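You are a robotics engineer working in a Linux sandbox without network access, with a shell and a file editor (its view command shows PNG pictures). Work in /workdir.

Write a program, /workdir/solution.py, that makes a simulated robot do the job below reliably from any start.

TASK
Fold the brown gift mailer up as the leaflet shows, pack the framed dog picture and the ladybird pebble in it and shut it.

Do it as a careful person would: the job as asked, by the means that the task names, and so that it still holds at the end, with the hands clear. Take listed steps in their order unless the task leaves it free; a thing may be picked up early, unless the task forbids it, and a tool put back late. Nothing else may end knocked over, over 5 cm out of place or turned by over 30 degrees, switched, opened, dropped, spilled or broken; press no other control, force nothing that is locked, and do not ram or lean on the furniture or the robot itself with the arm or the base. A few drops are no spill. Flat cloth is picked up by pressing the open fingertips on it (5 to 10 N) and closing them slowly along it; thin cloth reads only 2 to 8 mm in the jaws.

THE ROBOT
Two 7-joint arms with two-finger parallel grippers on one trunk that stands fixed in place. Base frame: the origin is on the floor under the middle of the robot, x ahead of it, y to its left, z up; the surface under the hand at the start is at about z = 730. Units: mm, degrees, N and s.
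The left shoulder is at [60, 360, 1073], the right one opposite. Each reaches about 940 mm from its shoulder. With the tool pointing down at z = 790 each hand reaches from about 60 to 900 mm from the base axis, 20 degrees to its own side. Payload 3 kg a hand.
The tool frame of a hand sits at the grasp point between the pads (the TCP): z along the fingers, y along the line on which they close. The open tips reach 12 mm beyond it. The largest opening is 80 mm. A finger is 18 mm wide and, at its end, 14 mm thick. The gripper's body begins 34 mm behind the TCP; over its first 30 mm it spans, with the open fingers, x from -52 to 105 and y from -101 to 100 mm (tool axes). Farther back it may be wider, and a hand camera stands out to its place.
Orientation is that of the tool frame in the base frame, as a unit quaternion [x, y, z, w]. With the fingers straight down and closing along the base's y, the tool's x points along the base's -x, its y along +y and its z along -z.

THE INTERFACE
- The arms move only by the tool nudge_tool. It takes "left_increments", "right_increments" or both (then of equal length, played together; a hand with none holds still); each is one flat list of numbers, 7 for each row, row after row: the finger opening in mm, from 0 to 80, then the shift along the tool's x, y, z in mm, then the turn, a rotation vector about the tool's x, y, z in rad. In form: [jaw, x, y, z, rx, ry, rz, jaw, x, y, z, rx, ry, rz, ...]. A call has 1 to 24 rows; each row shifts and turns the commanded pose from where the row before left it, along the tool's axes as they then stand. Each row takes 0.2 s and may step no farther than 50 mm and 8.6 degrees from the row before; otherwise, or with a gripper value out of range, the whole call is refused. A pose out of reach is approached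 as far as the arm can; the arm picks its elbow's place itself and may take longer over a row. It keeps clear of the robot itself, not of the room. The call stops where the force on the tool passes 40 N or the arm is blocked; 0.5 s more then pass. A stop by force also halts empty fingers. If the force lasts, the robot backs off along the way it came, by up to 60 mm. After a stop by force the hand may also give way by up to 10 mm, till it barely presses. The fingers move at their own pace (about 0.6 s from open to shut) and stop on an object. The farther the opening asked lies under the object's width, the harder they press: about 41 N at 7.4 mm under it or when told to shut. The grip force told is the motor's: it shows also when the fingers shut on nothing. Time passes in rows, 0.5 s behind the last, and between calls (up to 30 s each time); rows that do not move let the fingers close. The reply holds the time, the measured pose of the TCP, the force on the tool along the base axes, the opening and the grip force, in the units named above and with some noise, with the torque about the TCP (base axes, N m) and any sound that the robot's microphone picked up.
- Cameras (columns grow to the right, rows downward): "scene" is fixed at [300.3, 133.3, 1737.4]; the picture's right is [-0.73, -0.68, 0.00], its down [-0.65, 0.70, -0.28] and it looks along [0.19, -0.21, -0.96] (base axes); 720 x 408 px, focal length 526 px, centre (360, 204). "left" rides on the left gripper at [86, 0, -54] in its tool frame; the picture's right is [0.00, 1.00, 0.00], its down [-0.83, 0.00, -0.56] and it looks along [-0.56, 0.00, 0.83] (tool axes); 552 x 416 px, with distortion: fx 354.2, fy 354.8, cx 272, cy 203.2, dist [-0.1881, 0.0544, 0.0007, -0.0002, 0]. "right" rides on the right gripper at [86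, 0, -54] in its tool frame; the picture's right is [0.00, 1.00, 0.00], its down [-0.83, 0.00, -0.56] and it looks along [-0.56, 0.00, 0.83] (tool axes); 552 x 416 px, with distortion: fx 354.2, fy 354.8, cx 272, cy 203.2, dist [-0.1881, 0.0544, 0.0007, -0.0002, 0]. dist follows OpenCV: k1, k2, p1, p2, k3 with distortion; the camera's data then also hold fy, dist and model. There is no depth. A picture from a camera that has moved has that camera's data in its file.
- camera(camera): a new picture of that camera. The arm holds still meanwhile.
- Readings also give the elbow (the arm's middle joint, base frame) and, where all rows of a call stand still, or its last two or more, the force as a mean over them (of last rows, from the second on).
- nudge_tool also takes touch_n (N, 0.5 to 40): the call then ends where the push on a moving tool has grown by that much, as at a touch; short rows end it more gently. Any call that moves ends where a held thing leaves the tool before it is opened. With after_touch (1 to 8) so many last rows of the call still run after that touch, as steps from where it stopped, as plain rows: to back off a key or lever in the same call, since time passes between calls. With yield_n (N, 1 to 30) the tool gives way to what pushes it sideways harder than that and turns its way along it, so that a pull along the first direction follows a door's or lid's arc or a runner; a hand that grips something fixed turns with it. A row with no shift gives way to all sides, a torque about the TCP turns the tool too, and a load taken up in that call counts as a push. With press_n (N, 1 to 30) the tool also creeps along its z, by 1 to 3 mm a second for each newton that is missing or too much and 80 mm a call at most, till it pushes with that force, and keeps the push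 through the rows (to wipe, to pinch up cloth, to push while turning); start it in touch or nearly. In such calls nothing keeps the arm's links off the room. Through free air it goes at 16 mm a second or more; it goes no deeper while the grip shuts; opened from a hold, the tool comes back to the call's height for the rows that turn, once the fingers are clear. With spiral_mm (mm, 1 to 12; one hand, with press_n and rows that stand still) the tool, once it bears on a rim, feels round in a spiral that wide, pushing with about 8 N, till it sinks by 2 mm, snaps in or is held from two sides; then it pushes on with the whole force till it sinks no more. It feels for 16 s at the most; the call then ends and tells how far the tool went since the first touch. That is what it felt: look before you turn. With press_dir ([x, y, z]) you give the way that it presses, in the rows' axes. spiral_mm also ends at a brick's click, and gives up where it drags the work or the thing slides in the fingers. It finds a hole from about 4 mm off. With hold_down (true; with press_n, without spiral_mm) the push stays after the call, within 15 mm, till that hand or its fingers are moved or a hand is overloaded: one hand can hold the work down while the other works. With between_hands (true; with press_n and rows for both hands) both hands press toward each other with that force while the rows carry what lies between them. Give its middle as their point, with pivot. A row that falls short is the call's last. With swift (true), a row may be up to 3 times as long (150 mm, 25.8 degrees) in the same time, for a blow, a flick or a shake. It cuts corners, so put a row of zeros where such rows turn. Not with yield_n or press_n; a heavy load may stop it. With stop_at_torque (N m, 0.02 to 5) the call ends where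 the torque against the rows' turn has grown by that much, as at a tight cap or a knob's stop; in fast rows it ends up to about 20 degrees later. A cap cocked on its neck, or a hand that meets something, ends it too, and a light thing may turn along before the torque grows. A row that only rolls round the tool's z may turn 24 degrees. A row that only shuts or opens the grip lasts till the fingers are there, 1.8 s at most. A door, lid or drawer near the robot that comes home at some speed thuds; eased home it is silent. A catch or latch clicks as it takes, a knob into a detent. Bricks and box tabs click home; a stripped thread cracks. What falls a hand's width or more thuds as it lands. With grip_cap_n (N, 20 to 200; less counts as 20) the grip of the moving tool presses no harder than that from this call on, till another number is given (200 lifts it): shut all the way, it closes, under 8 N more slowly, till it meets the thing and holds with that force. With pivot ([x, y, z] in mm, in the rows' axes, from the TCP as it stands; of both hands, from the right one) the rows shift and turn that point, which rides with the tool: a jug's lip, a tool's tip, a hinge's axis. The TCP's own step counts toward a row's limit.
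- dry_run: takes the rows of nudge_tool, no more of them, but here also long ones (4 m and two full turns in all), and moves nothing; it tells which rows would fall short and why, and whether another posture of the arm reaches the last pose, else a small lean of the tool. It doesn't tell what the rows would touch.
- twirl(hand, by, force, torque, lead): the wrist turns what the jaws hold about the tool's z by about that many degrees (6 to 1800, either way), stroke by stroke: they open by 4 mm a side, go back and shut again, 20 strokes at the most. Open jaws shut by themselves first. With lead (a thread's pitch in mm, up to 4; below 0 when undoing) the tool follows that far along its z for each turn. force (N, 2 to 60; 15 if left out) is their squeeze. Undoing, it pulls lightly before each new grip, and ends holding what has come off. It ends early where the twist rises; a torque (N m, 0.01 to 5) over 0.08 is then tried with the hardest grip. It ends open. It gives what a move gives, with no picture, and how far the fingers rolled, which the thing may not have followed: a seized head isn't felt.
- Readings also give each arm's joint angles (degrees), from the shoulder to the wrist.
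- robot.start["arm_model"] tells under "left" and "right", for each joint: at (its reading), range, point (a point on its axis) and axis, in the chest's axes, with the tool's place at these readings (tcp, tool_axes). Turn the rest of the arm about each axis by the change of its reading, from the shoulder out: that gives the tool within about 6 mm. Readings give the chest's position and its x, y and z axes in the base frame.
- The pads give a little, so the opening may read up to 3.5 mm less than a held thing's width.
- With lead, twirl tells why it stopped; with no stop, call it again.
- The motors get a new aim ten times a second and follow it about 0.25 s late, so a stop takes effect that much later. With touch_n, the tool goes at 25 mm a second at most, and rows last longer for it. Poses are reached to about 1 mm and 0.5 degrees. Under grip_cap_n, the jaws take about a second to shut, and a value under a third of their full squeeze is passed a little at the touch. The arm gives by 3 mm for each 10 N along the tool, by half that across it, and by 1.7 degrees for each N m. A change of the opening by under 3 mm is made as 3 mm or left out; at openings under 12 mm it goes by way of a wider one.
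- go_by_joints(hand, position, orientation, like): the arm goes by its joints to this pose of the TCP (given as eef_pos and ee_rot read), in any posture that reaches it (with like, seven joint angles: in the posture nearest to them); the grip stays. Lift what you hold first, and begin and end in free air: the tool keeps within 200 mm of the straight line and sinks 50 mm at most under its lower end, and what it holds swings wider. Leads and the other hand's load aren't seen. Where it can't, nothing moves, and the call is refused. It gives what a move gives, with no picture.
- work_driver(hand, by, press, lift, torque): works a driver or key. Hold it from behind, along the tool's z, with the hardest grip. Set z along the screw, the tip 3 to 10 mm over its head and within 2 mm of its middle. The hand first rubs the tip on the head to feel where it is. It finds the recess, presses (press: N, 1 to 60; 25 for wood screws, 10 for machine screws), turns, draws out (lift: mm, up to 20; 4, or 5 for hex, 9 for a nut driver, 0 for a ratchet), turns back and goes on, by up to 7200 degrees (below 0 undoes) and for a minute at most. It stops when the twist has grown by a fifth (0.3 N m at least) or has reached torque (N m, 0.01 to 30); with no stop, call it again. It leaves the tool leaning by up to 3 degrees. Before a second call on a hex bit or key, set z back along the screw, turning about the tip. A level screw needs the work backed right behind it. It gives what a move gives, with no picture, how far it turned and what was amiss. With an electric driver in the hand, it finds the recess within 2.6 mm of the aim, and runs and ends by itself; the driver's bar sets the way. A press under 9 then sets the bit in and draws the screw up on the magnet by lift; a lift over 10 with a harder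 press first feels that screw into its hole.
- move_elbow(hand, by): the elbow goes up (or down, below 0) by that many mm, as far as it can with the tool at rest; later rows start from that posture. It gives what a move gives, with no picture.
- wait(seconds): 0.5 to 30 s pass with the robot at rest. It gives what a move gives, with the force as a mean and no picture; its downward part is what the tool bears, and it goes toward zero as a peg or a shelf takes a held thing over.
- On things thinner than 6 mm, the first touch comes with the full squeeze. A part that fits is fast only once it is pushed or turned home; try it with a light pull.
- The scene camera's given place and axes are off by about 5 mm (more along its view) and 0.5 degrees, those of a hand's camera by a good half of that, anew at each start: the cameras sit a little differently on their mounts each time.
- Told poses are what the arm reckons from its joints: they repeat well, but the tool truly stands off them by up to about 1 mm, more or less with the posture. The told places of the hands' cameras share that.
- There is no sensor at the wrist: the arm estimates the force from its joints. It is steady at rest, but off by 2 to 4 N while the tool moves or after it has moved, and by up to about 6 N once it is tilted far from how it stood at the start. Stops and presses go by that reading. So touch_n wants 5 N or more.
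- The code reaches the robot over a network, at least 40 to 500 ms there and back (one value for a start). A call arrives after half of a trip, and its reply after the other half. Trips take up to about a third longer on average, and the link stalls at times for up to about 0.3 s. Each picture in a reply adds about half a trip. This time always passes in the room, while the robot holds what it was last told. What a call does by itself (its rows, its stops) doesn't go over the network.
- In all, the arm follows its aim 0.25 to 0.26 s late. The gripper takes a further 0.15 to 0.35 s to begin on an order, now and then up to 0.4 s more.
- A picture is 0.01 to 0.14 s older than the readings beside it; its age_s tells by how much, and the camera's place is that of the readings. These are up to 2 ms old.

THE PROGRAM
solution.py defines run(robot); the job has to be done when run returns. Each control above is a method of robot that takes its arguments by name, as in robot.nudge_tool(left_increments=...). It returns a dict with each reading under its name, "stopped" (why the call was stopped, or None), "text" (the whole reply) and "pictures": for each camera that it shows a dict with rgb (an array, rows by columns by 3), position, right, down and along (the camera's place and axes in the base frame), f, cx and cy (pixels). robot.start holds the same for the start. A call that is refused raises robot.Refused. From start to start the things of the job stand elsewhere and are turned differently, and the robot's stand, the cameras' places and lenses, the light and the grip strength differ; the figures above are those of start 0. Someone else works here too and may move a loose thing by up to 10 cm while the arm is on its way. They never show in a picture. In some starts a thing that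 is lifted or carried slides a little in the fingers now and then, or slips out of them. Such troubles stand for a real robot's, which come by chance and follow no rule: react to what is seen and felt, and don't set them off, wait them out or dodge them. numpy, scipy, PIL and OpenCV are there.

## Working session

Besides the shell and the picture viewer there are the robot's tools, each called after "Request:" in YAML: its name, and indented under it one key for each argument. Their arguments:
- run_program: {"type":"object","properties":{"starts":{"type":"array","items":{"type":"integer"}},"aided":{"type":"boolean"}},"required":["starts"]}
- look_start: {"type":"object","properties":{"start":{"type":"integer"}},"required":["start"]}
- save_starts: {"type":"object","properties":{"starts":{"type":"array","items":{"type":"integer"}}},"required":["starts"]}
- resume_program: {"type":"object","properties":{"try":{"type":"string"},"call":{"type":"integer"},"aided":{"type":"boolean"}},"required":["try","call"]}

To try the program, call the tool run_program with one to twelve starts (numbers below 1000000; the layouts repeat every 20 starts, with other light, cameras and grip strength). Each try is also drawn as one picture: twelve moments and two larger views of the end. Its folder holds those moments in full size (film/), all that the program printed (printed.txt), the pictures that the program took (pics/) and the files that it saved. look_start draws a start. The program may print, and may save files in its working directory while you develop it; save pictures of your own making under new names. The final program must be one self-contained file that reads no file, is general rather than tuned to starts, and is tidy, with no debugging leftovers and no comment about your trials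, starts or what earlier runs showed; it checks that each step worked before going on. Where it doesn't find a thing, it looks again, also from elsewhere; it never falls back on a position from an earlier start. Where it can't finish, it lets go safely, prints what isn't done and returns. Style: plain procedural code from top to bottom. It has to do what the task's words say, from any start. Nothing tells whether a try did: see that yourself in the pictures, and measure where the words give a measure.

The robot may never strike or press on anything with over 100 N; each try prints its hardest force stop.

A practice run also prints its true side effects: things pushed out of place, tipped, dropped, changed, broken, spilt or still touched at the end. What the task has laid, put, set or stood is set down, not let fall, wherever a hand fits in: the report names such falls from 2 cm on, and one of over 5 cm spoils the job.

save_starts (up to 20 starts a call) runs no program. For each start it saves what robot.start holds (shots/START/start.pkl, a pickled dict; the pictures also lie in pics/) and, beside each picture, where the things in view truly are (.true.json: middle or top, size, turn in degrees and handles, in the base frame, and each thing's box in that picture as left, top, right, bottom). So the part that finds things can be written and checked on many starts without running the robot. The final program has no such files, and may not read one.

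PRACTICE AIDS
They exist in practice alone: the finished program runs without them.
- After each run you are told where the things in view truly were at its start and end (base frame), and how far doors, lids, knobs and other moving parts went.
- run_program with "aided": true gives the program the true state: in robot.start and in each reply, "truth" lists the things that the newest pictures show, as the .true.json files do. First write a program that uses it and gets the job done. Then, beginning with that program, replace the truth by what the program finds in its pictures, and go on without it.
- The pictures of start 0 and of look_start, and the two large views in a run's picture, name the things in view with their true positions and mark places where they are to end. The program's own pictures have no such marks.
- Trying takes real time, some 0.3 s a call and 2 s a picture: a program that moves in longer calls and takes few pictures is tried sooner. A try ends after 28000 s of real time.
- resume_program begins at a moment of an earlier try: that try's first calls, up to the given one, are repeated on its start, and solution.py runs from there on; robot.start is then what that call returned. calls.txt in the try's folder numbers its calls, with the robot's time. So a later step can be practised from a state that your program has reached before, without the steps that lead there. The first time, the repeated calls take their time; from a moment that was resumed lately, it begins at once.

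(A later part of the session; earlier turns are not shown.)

View /workdir/tmp/a.png

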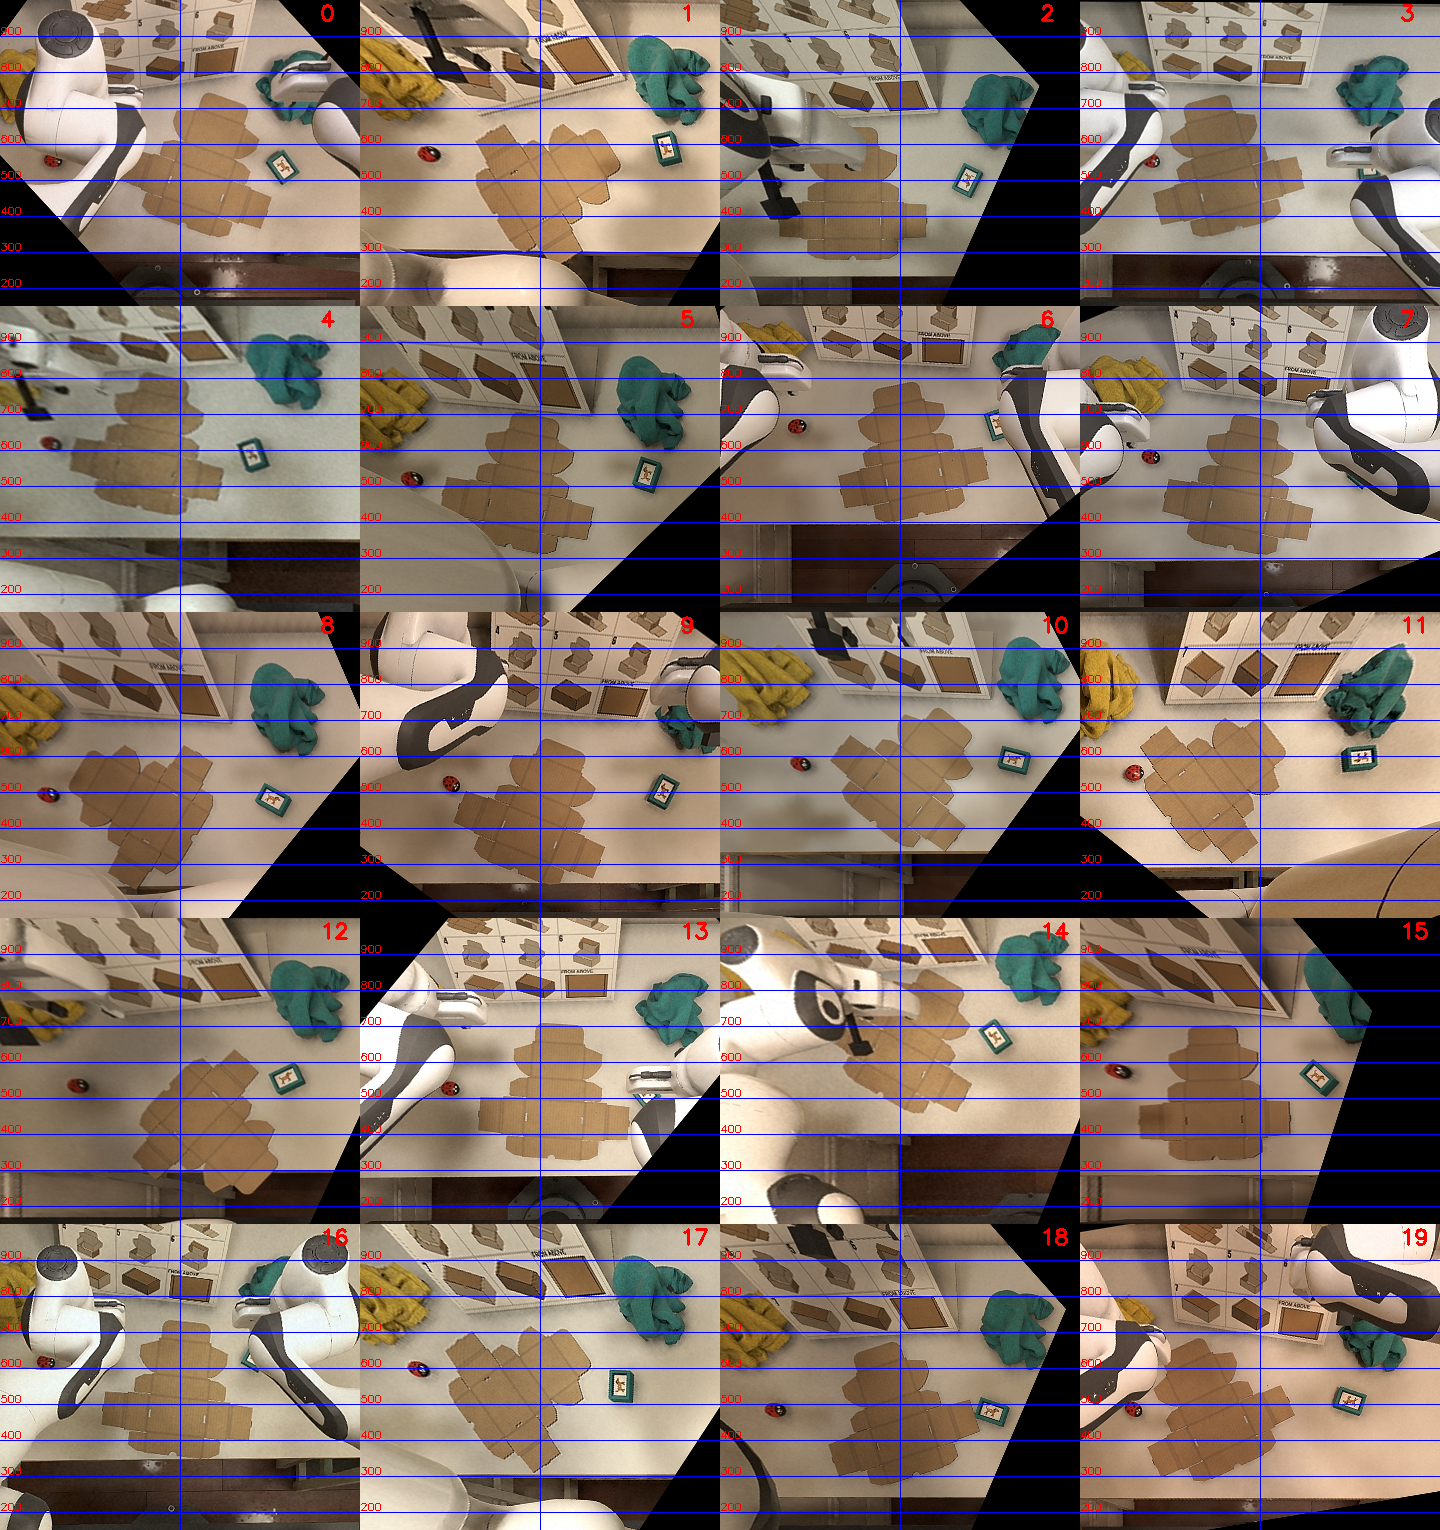

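```bash
cd /workdir; ls; ls dev; cat dev/base.py; cat dev/aid.py; cat dev/e5.py; cat dev/mk.sh
```

```text
dev
pics
runs
shots
solution.py
start0
tmp
aid.py
base.py
e1.py
e2.py
e3.py
e4.py
e5.py
fake.py
kin.py
mk.sh
vis.py
import numpy as np
import cv2
from scipy.spatial.transform import Rotation as Rot

np.set_printoptions(precision=1, suppress=True, linewidth=160)
S = {}

def unit(v):
    v = np.asarray(v, float)
    return v / np.linalg.norm(v)

def axes(z, x):
    """Tool orientation with the fingers along z and the camera side toward x."""
    z = unit(z)
    x = unit(np.asarray(x, float) - z * np.dot(x, z))
    return np.column_stack([x, np.cross(z, x), z])

def rot(axis, deg):
    return Rot.from_rotvec(unit(axis) * np.radians(deg)).as_matrix()

def begin(robot):
    S['robot'] = robot
    note(robot.start)
    S['jaw'] = {h: float(np.clip(robot.start[h + '_opening'], 0, 80)) for h in ('left', 'right')}
    S['cmd'] = {h: pose(h) for h in ('left', 'right')}

def note(r):
    if 'left_eef_pos' in r:
        S['last'] = r
    return r

def pose(h):
    r = S['last']
    return np.array(r[h + '_eef_pos'], float), Rot.from_quat(r[h + '_ee_rot']).as_matrix()

def force(h):
    return np.array(S['last'][h + '_ft_force'], float)

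def steps(h, way, mm, deg, n=None):
    p, R = S['cmd'][h]
    jaw = S['jaw'][h]
    out = []
    for w in way:
        p1, R1 = np.asarray(w[0], float), w[1]
        if len(w) > 2 and w[2] is not None:
            jaw = w[2]
        rv = Rot.from_matrix(R.T @ R1).as_rotvec()
        k = n or max(1, int(np.ceil(max(np.linalg.norm(p1 - p) / mm, np.degrees(np.linalg.norm(rv)) / deg) - 1e-6)))
        for i in range(1, k + 1):
            out.append((p + (p1 - p) * i / k, R @ Rot.from_rotvec(rv * i / k).as_matrix(), jaw))
        p, R = p1, R1
    return out

def rows(h, seq):
    p, R = S['cmd'][h]
    flat = []
    for p1, R1, jaw in seq:
        flat += [float(jaw)] + [float(v) for v in R.T @ (p1 - p)] + [float(v) for v in Rot.from_matrix(R.T @ R1).as_rotvec()]
        p, R = p1, R1
    return flat

def play(seqs, **kw):
    n = max(len(s) for s in seqs.values())
    seqs = {h: s + [s[-1]] * (n - len(s)) for h, s in seqs.items()}
    for i in range(0, n, 24):
        args = {h + '_increments': rows(h, s[i:i + 24]) for h, s in seqs.items()}
        r = note(S['robot'].nudge_tool(**args, **kw))
        for h, s in seqs.items():
            last = s[i:i + 24][-1]
            S['jaw'][h] = last[2]
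            S['cmd'][h] = (last[0], last[1])
            if np.linalg.norm(pose(h)[0]-last[0])>12 and not r['stopped']:
                print('SHORT',h,pose(h)[0],last[0], [l[-90:] for l in r['text'].split('\n') if 'out of reach' in l])
                S['cmd'][h]=pose(h)
        if r['stopped']:
            print('STOP', r['stopped'][:75])
            for h in seqs:
                S['cmd'][h] = pose(h)
            break
    return r

def move(h, way, mm=45, deg=8, **kw):
    return play({h: steps(h, way, mm, deg)}, **kw)

def snap(c):
    r = S['robot'].camera(camera=c)
    return r['pictures'][c]

CAM_P = np.array([86., 0, -54])
CAM_A = unit([-0.56, 0, 0.83])
def look_pose(target, direction, dist, xhint):
    """Tool pose whose camera looks at target along direction."""
    d = unit(direction)
    B = axes(d, xhint)
    C = axes(CAM_A, [1, 0, 0])
    R = B @ C.T
    return np.asarray(target, float) - d * dist - R @ CAM_P, R
def truth(show=True, cams=('scene',)):
    seen={}
    for c in cams:
        r=S['robot'].camera(camera=c)
        t=r.get('truth') or []
        if isinstance(t,dict): t=t.get('things',t)
        for x in t: seen[x['name']]=x
    if show:
        m=seen.get('brown gift mailer')
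        print('  T', (m['centre'],m['yaw'],m['tilt']) if m else None, {n[18:].replace('left ','L').replace('right ','R'):x['now'] for n,x in sorted(seen.items()) if 'now' in x and abs(x['now'])>0.5})
    return seen

def frame_from_truth():
    m=truth(False)['brown gift mailer']
    S['O']=np.array([m['centre'][0],m['centre'][1],730.]); S['M']=rot([0,0,1],m['yaw'])
def W(u,v,w): return S['O']+S['M']@np.array([u,v,w],float)
def L(p): return S['M'].T@(np.asarray(p)-S['O'])
def tip(u,v,w,z=(0,0,-1),x=(0,-1,0),jaw=None):
    R=S['M']@axes(z,x)
    return (W(u,v,w)-R[:,2]*12,R,jaw)
def tipat(h):
    p,R=pose(h); return L(p+12*R[:,2])
def rep(h,tag=''):
    print(tag,h,'tip',tipat(h),'F',S['M'].T@force(h),'open',S['last'][h+'_opening'])
def still(h,n=2,**kw):
    p,R=S['cmd'][h]
    return play({h:[(p,R,S['jaw'][h])]*n},**kw)
def lean(a,d):   # top of the hand leans toward d
    a=np.radians(a); return np.array([-np.sin(a)*d[0],-np.sin(a)*d[1],-np.cos(a)])
def sync(h): S['cmd'][h]=pose(h)
def tdir(h,d): return [float(x) for x in S['cmd'][h][1].T@S['M']@unit(d)]
def run(robot):
    begin(robot)
    frame_from_truth()
    XB=(0,1,0); XR=(1,0,0); XL=(-1,0,0)
    zt=lean(25,(0,1))
    H,P='right','left'
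    move(H,[tip(30,60,200,x=XR,jaw=60),tip(-10,20,100,x=XB)])
    play({H:steps(H,[tip(-10,20,80,z=zt,x=XB,jaw=60)],45,8),P:steps(P,[tip(30,-175,100,x=XR,jaw=0)],45,8)})
    U=45
    def fin(v,w,tilt):
        z=lean(tilt,(0,1)); y=np.array([0,np.cos(np.radians(tilt)),-np.sin(np.radians(tilt))])
        return tip(*(np.array([U,v,w])-y*14),z=z,x=XR,jaw=0)
    move(H,[tip(-10,20,14,z=zt,x=XB)])
    move(H,[tip(-10,20,-1,z=zt,x=XB)],mm=2); rep(H)
    w0=0.7
    def at(a):
        t=np.radians(a); ln=np.interp(a,[0,10,25],[-2,-2,12])
        dep=np.interp(a,[30,60],[0,10]); val=np.interp(a,[0,15,35,60],[4,6,5,0])
        c=np.array([0,-51.5-59*np.cos(t)+val,w0+59*np.sin(t)])+lean(ln,(0,-1))*dep
        return fin(c[1],c[2],-ln)
    move(P,[fin(-120,20,2),fin(-120,5,2)],mm=10)
    move(P,[fin(-120,w0+1,2),fin(-113,w0+.5,2)],mm=2)
    move(P,[fin(-110,w0,2),fin(-108,w0,2)]+[at(a) for a in (0,3,7,12,18,24,30,36,42,48,54,60,66,72,78)],mm=8); rep(P); truth()
    move(P,[at(a) for a in (70,60,50)]+[fin(-135,35,-12)],mm=12); truth()
    XF=(0,-1,0)
    def at2(a,r=47):
        t=np.radians(a); ln=15
        z=np.array(lean(ln,(0,-1))); x=axes(z,XF)[:,0]
        c=np.array([U,-51.5-r*np.cos(t)-1.5*np.sin(t),1.5+r*np.sin(t)-1.5*np.cos(t)])
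        if a+ln<90:
            c=np.array([U,-51.5-59*np.cos(t)-1.5,1.5+59*np.sin(t)])+z*12
        return tip(*(c+9*x),z=z,x=XF)
    move(P,[tip(U,-135,40,z=lean(15,(0,-1)),x=XF)])
    for a,wt in ((133,0),(133,1),(133,1),(133,2),(133,4)):
        move(P,[at2(b) for b in list(range(30,a,10))+[a]],mm=12); rep(P,(a,wt))
        for _ in range(wt): robot.wait(seconds=30)
        truth()
        move(P,[at2(b) for b in range(a,29,-10)]+[tip(U,-135,25,z=lean(15,(0,-1)),x=XF)],mm=15)
        truth()
    for _ in range(2): robot.wait(seconds=30); truth()
#!/bin/bash
cd /workdir/dev; cat "$@" > ../solution.py
```

```bash
cd /workdir; cat dev/kin.py; cat dev/fake.py; cat dev/vis.py; ls tries* 2>/dev/null | head -30; ls shots/13 shots/13/pics; cat shots/13/pics/*scene*.true.json | head -120
```

```text
"""Offline arm kinematics, hand and mailer geometry."""
import numpy as np, pickle
from scipy.spatial.transform import Rotation as Rot
AM=pickle.load(open('/workdir/shots/0/start.pkl','rb'))['arm_model']
CH=np.array([0,0,1073.2])
A={h:{k:np.array(v,float) for k,v in AM[h].items()} for h in AM}
def _r(a,t):
    K=np.array([[0,-a[2],a[1]],[a[2],0,-a[0]],[-a[1],a[0],0]]); return np.eye(3)+np.sin(t)*K+(1-np.cos(t))*K@K
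for h in A: A[h]['axis']/=np.linalg.norm(A[h]['axis'],axis=1)[:,None]
def fk(h,q):
    m=A[h]; R=np.eye(3); t=CH.copy(); pts=[]; axs=[]
    for i in range(7):
        p=R@m['point'][i]+t; a=R@m['axis'][i]; pts.append(p); axs.append(a)
        Ri=_r(a,np.radians(q[i]-m['at'][i])); t=Ri@(t-p)+p; R=Ri@R
    return R@m['tcp']+t, R@m['tool_axes'].T, np.array(pts), np.array(axs)
def ik(h,q,p,R,it=30):
    q=np.array(q,float); lo,hi=A[h]['range'].T
    for k in range(it):
        pc,Rc,pts,axs=fk(h,q)
        e=np.r_[(p-pc)/300,Rot.from_matrix(R@Rc.T).as_rotvec()]
        if np.linalg.norm(e)<2e-4: break
        J=np.vstack([np.cross(axs,pc-pts).T/300,axs.T])
        w=np.ones(7)
        for _ in range(3):
            Jw=J*w; dq=w*(Jw.T@np.linalg.solve(Jw@Jw.T+1e-4*np.eye(6),e))
            qn=q+np.degrees(dq); bad=((qn<lo)|(qn>hi))&(w>0)
            if not bad.any(): break
            w[bad]=0
        s=min(1,0.3/max(1e-9,np.abs(dq).max()))
        q=np.clip(q+np.degrees(dq)*s,lo,hi)
    return q,np.linalg.norm(e)
def margin(h,q):
    lo,hi=A[h]['range'].T; m=np.minimum(q-lo,hi-q); return m.min(),int(m.argmin())+1
def seg(a,b,n): return a+(b-a)*np.linspace(0,1,n)[:,None]
def arm_spheres(h,q):
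    p,R,pts,axs=fk(h,q)
    z=R[:,2]
    P=[seg(pts[0],pts[3],6),seg(pts[3],pts[4],9),seg(pts[4],p-207*z,3),seg(p-260*z,p-130*z,4)]
    r=[70,62,58,47]
    return np.vstack(P),np.concatenate([[x]*len(y) for x,y in zip(r,P)])
def hand_boxes(jaw):
    j=jaw/2
    B=[((0,0,-52),(23,102,17)),((0,0,-88),(28,101,22)),((-41,0,-63),(11,18,19)),((92,0,-66),(17,15,17)),((57,0,-84),(30,6,12)),((0,0,-180),(43,43,75))]
    for s in (1,-1):
        B+=[((0,s*(j+7),3),(9,7,9)),((0,s*(j+12),-11),(10,8,5)),((0,s*(j+17),-25),(10.5,9.5,10))]
    return np.array([b[0] for b in B],float),np.array([b[1] for b in B],float)
NAMES=['body','body','block','camera','rod','wrist','tip+','fing+','fing+','tip-','fing-','fing-']
def hand_dist(P,p,R,jaw):
    c,s=hand_boxes(jaw); Q=(P-p)@R
    d=np.abs(Q[:,None,:]-c)-s
    D=np.linalg.norm(np.maximum(d,0),axis=2)+np.minimum(d.max(2),0)
    k=5; rr=np.hypot(Q[:,0],Q[:,1])-44; zz=np.abs(Q[:,2]+180)-75
    D[:,k]=np.hypot(np.maximum(rr,0),np.maximum(zz,0))+np.minimum(np.maximum(rr,zz),0)
    return D
def hand_points(p,R,jaw):
    c,s=hand_boxes(jaw); out=[]
    for k,(ci,si) in enumerate(zip(c,s)):
        if k==5:
            t=np.linspace(0,6.28,17); out.append(np.array([[44*np.cos(a),44*np.sin(a),z] for a in t for z in (-110,-140,-180,-220)])); continue
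        g=np.stack(np.meshgrid(*[np.linspace(-x,x,max(2,int(x/7)+1)) for x in si]),-1).reshape(-1,3)
        out.append(ci+g[(np.abs(g)>=si-1e-6).sum(1)>=1])
    return p+np.vstack(out)@R.T
def arms_gap(qs,jaws):
    F={h:fk(h,qs[h]) for h in qs}; SP={h:arm_spheres(h,qs[h]) for h in qs}
    a,b=SP['left'],SP['right']
    g=(np.linalg.norm(a[0][:,None]-b[0],axis=2)-a[1][:,None]-b[1]).min()
    for h,o in (('left','right'),('right','left')):
        g=min(g,(hand_dist(SP[o][0],F[h][0],F[h][1],jaws[h]).min(1)-SP[o][1]).min())
    gh=hand_dist(hand_points(F['left'][0],F['left'][1],jaws['left']),F['right'][0],F['right'][1],jaws['right']).min()
    return g,gh
def track(h,q,p,R):
    p0,R0=fk(h,q)[:2]; rv=Rot.from_matrix(R0.T@R).as_rotvec()
    n=int(max(np.linalg.norm(p-p0)/45,np.linalg.norm(rv)/0.14))+1
    for i in range(1,n+1): q,e=ik(h,q,p0+(p-p0)*i/n,R0@Rot.from_rotvec(rv*i/n).as_matrix())
    return q,e
"""Kinematic stand-in: python3 fake.py START  (runs ../solution.py, reports conflicts)."""
import sys, json, pickle, numpy as np, io, contextlib
from kin import *
class Fake:
    class Refused(Exception): pass
    def __init__(s,start,mailer=None):
        s.start=pickle.load(open(f'/workdir/shots/{start}/start.pkl','rb'))
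        s.q={h:np.array(s.start[h+'_joint angles']) for h in ('left','right')}
        s.jaw={'left':80.,'right':80.}
        s.cmd={h:fk(h,s.q[h])[:2] for h in s.q}
        seen={}
        for c in ('scene','left','right'):
            for t in json.load(open(f'/workdir/shots/{start}/pics/000_{c}.true.json'))['things']: seen[t['name']]=t
        if mailer: seen['brown gift mailer'].update(centre=[mailer[0],mailer[1],731],yaw=mailer[2])
        s.truth=list(seen.values()); s.n=0; s.G=None; s.extra=None
    def reply(s):
        r={'stopped':None,'text':'','truth':s.truth,'pictures':{},'time':0}
        for h in s.q:
            p,R=fk(h,s.q[h])[:2]
            r.update({h+'_eef_pos':list(p),h+'_ee_rot':list(Rot.from_matrix(R).as_quat()),h+'_ft_force':[0,0,0],h+'_opening':s.jaw[h],h+'_joint angles':list(s.q[h]),h+'_grasp_force':0})
        return r
    def nudge_tool(s,left_increments=None,right_increments=None,**kw):
        s.n+=1
        inc={h:np.reshape(v,(-1,7)) for h,v in (('left',left_increments),('right',right_increments)) if v is not None}
        n=len(next(iter(inc.values()))); worst={}
        def low(k,v,i,x=''):
            if k not in worst or v<worst[k][0]: worst[k]=(v,i+1,x)
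        for i in range(n):
            for h,a in inc.items():
                p,R=s.cmd[h]; row=a[i]
                assert np.linalg.norm(row[1:4])<=50 and np.linalg.norm(row[4:])<=np.radians(8.6)
                s.cmd[h]=(p+R@row[1:4],R@Rot.from_rotvec(row[4:]).as_matrix()); s.jaw[h]=row[0]
                s.q[h],e=ik(h,s.q[h],*s.cmd[h]); low(h+' ik',-e*300,i); m=margin(h,s.q[h]); low(h+' joint',m[0],i,m[1])
                p,R=s.cmd[h]; P=hand_points(p,R,s.jaw[h]); body=P[((P-p)@R[:,2])<-30]; low(h+' table',body[:,2].min()-730,i)
            g,gh=arms_gap(s.q,s.jaw); low('arms',g,i); low('hands',gh,i)
            if s.extra: s.extra(s,low,i)
        lim={'ik':-1,'joint':6,'table':6,'arms':25,'hands':10}
        bad={k:(round(float(v[0])),)+v[1:] for k,v in worst.items() if v[0]<lim.get(k.split()[-1],2)}
        if bad:
            import traceback
            ln=[f'{f.name}:{f.lineno}' for f in traceback.extract_stack() if f.filename.endswith('solution.py')][:3]
            print('call',s.n,ln,bad,file=sys.stderr)
        return s.reply()
    def camera(s,camera): return s.reply()
    def wait(s,seconds): return s.reply()
if __name__=='__main__':
    r=Fake(int(sys.argv[1]),[float(x) for x in sys.argv[2:5]] or None)
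    G={}; exec(compile(open('/workdir/solution.py').read(),'solution.py','exec'),G); r.G=G
    with contextlib.redirect_stdout(io.StringIO()): G['run'](r)
    print('calls',r.n,{h:q.round() for h,q in r.q.items()})
import numpy as np, cv2, json
def load(path):
    c=json.load(open(path.replace('.png','.json')))
    for k in ('position','right','down','along','dist'):
        if k in c: c[k]=np.array(c[k],float)
    c['rgb']=cv2.imread(path)[:,:,::-1].copy()
    return c
def project(c,P):
    d=np.asarray(P,float)-c['position']
    z=d@c['along']; z=np.where(z>1,z,np.nan); x=d@c['right']/z; y=d@c['down']/z
    if 'dist' in c:
        k1,k2,p1,p2,k3=c['dist']; r2=x*x+y*y; g=1+k1*r2+k2*r2*r2+k3*r2**3
        x,y=x*g+2*p1*x*y+p2*(r2+2*x*x), y*g+p1*(r2+2*y*y)+2*p2*x*y
    return np.stack([c['cx']+c['f']*x,c['cy']+c.get('fy',c['f'])*y],-1)
def rect(c,org,yaw,u0,u1,v0,v1,s,z):
    a=np.radians(yaw); U,V=np.meshgrid(np.arange(u0,u1,1/s),np.arange(v1,v0,-1/s))
    P=np.stack([org[0]+U*np.cos(a)-V*np.sin(a),org[1]+U*np.sin(a)+V*np.cos(a),U*0+z],-1)
    q=np.nan_to_num(project(c,P),nan=-9).astype(np.float32)
    return cv2.remap(c['rgb'],q[...,0],q[...,1],cv2.INTER_CUBIC)
shots/13:
pics
start.pkl

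shots/13/pics:
000_left.json
000_left.png
000_left.true.json
000_right.json
000_right.png
000_right.true.json
000_scene.json
000_scene.png
000_scene.true.json
{"time_s": 0.0, "things": [{"name": "brown gift mailer", "centre": [452.0, -41.0, 731.0], "size": [166.0, 103.0, 3.0], "yaw": -94.0, "tilt": 0, "foot_top_z": [730.0, 733.0], "box": [316, 212, 408, 311]}, {"name": "framed dog picture", "centre": [523.0, -290.0, 738.0], "size": [78.0, 56.0, 16.0], "yaw": -141.0, "tilt": 0, "foot_top_z": [730.0, 746.0], "box": [456, 325, 487, 360]}, {"name": "brown gift mailer inside", "top": [456.0, -41.0, 733.0], "size": [122.0, 76.0], "yaw": -94.0}, {"name": "ladybird pebble", "centre": [536.0, 242.0, 740.0], "size": [52.0, 40.0, 20.0], "yaw": -96.0, "tilt": 0, "foot_top_z": [730.0, 749.0], "box": [294, 119, 315, 141]}, {"name": "brown gift mailer right inner wall", "centre": [438.0, -218.0, 731.0], "handles": [[437.0, -240.0, 731.0]], "moves": "turns", "axis": [-1.0, 0.07, 0.0], "pivot": [441.0, -190.0, 731.0], "now": -0.0, "shut_open": [90.0, 0.0], "box": [387, 308, 443, 363]}, {"name": "brown gift mailer left lid wing", "centre": [619.0, 40.0, 731.0], "handles": [[630.0, 60.0, 731.0]], "moves": "turns", "axis": [1.0, -0.07, 0.0], "pivot": [615.0, 19.0, 731.0], "now": 0.0, "shut_open": [90.0, 0.0], "box": [383, 160, 420, 199]}, {"name": "brown gift mailer right wall top", "centre": [441.0, -187.0, 731.0], "moves": "turns", "axis": [-1.0, 0.07, 0.0], "pivot": [441.0, -183.0, 731.0], "now": -0.0, "shut_open": [90.0, 0.0], "box": [385, 306, 426, 339]}, {"name": "brown gift mailer left back ear", "centre": [539.0, 55.0, 731.0], "handles": [[536.0, 72.0, 731.0]], "moves": "turns", "axis": [1.0, -0.07, 0.0], "pivot": [539.0, 32.0, 731.0], "now": 0.0, "shut_open": [90.0, 0.0], "box": [348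, 184, 381, 212]}, {"name": "brown gift mailer right outer wall", "centre": [443.0, -154.0, 731.0], "moves": "turns", "axis": [-1.0, 0.07, 0.0], "pivot": [446.0, -124.0, 731.0], "now": -0.0, "shut_open": [90.0, 0.0], "box": [365, 280, 427, 337]}, {"name": "brown gift mailer right back ear", "centre": [523.0, -149.0, 731.0], "handles": [[518.0, -166.0, 731.0]], "moves": "turns", "axis": [-1.0, 0.07, 0.0], "pivot": [527.0, -127.0, 731.0], "now": 0.0, "shut_open": [90.0, 0.0], "box": [408, 261, 438, 296]}, {"name": "brown gift mailer left inner wall", "centre": [465.0, 136.0, 731.0], "handles": [[466.0, 158.0, 731.0]], "moves": "turns", "axis": [1.0, -0.07, 0.0], "pivot": [463.0, 108.0, 731.0], "now": -0.0, "shut_open": [90.0, 0.0], "box": [284, 166, 338, 215]}, {"name": "brown gift mailer left wall top", "centre": [463.0, 104.0, 731.0], "moves": "turns", "axis": [1.0, -0.07, 0.0], "pivot": [462.0, 101.0, 731.0], "now": -0.0, "shut_open": [90.0, 0.0], "box": [299, 188, 340, 217]}, {"name": "brown gift mailer left outer wall", "centre": [460.0, 72.0, 731.0], "moves": "turns", "axis": [1.0, -0.07, 0.0], "pivot": [458.0, 42.0, 731.0], "now": -0.0, "shut_open": [90.0, 0.0], "box": [299, 189, 358, 242]}, {"name": "brown gift mailer right lid wing", "centre": [605.0, -146.0, 731.0], "handles": [[614.0, -167.0, 731.0]], "moves": "turns", "axis": [-1.0, 0.07, 0.0], "pivot": [605.0, -125.0, 731.0], "now": 0.0, "shut_open": [90.0, 0.0], "box": [429, 231, 473, 265]}, {"name": "brown gift mailer right front ear", "centre": [365.0, -137.0, 731.0], "handles": [[367.0, -155.0, 731.0]], "moves": "turns", "axis": [-1.0, 0.07, 0.0], "pivot": [364.0, -115.0, 731.0], "now": -0.0, "shut_open": [90.0, 0.0], "box": [340, 311, 376, 343]}, {"name": "mailer leaflet", "centre": [871.0, 3.0, 863.0], "size":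 [420.0, 193.0, 265.0], "yaw": -89.0, "tilt": 0, "foot_top_z": [730.0, 995.0], "box": [409, 0, 669, 220]}]}
```

View /workdir/start0/pics/000_scene.png

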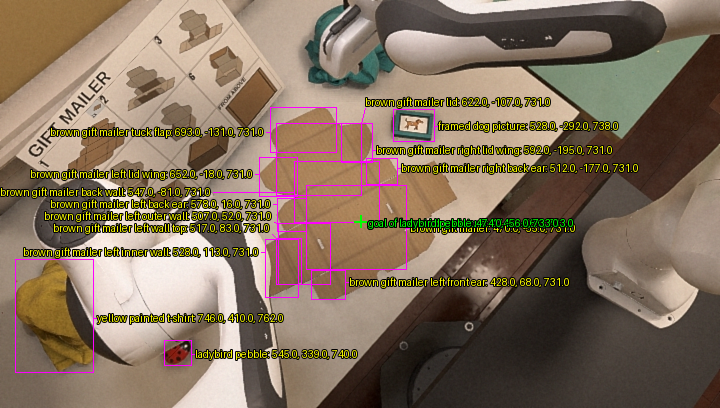

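```bash
cd /workdir; ls runs; ls runs/* | tail -40; ls tmp | head -50; ls pics | head
```

```text
002_start13
003_start13
004_start13
005_start13
006_start13
007_start13
008_start13
009_start13
010_start17
011_start17
012_start17
013_start17
014_start17
015_start17

runs/011_start17:
calls.txt
film
film.png
pics
printed.txt
solution.py

runs/012_start17:
calls.txt
film
film.png
pics
printed.txt
solution.py

runs/013_start17:
calls.txt
film
film.png
pics
printed.txt
solution.py

runs/014_start17:
calls.txt
film
film.png
pics
printed.txt
solution.py

runs/015_start17:
calls.txt
film
film.png
pics
printed.txt
solution.py
a.png
m0.png
m1.png
m2.png
m3.png
```

```bash
cd /workdir; cat runs/015_start17/printed.txt | head -70; cat runs/015_start17/calls.txt | head -30; ls runs/002_start13/pics runs/003_start13/pics
```

```text
 right tip [-10.5  20.2   6.7] F [ 3.4  2.7 19.7] open 60.1
 left tip [ 45.5 -76.7  46.4] F [ 1.2 -4.5  1. ] open 0.0
  T ([494.0, 104.0, 731.0], -143.0, 0) {'front wall': 73.1}
  T ([494.0, 104.0, 731.0], -143.0, 0) {'front wall': 34.6}
(133, 0) left tip [ 45.4 -29.1  35.2] F [ 1.1 -3.5  0.7] open 0.0
  T ([494.0, 104.0, 731.0], -143.0, 0) {'front wall': 129.1}
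  T ([494.0, 104.0, 731.0], -143.0, 0) {'front wall': 65.4}
(133, 1) left tip [ 45.1 -28.9  34.7] F [ 0.5 -4.4  0.4] open 0.0
  T ([494.0, 105.0, 731.0], -143.0, 0) {'front wall': 129.6}
  T ([494.0, 105.0, 731.0], -143.0, 0) {'front wall': 76.9}
(133, 1) left tip [ 45.3 -28.6  34.2] F [ 2.  -2.2  0.9] open 0.0
  T ([494.0, 105.0, 731.0], -143.0, 0) {'front wall': 130.4}
  T ([494.0, 105.0, 731.0], -143.0, 0) {'front wall': 77.5}
(133, 2) left tip [ 45.2 -28.2  34.4] F [-0.3 -2.9  0.9] open 0.0
  T ([494.0, 105.0, 731.0], -143.0, 0) {'front wall': 130.8}
  T ([494.0, 105.0, 731.0], -143.0, 0) {'front wall': 77.6}
(133, 4) left tip [ 44.9 -28.4  34.9] F [ 0.9 -2.2  2.4] open 0.0
  T ([494.0, 105.0, 731.0], -143.0, 0) {'front wall': 130.3}
  T ([494.0, 105.0, 731.0], -143.0, 0) {'front wall': 77.6}
  T ([494.0, 105.0, 731.0], -143.0, 0) {'front wall': 77.6}
  T ([494.0, 105.0, 731.0], -143.0, 0) {'front wall': 77.6}
1 0.1 s camera
2 4.6 s nudge_tool
3 6.5 s nudge_tool
4 7.5 s nudge_tool
5 9.6 s nudge_tool
6 12.6 s nudge_tool
7 14.4 s nudge_tool
8 18.3 s nudge_tool
9 18.4 s camera
10 20.6 s nudge_tool
11 20.7 s camera
12 23.7 s nudge_tool
13 27.1 s nudge_tool
14 27.1 s camera
15 30.3 s nudge_tool
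16 30.4 s camera
17 33.8 s nudge_tool
18 64.4 s wait
19 64.4 s camera
20 67.7 s nudge_tool
21 67.8 s camera
22 71.2 s nudge_tool
23 101.8 s wait
24 101.8 s camera
25 105.0 s nudge_tool
26 105.1 s camera
27 108.5 s nudge_tool
28 139.1 s wait
29 169.7 s wait
30 169.7 s camera
runs/002_start13/pics:
000_left.json
000_left.png
000_right.json
000_right.png
000_scene.json
000_scene.png
003_left.json
003_left.png
006_left.json
006_left.png
008_left.json
008_left.png
010_left.json
010_left.png
013_left.json
013_left.png
015_left.json
015_left.png
017_left.json
017_left.png
020_left.json
020_left.png
022_left.json
022_left.png
024_left.json
024_left.png
027_left.json
027_left.png

runs/003_start13/pics:
000_left.json
000_left.png
000_right.json
000_right.png
000_scene.json
000_scene.png
004_left.json
004_left.png
006_left.json
006_left.png
011_left.json
011_left.png
013_left.json
013_left.png
018_left.json
018_left.png
020_left.json
020_left.png
027_left.json
027_left.png
029_left.json
029_left.png
```

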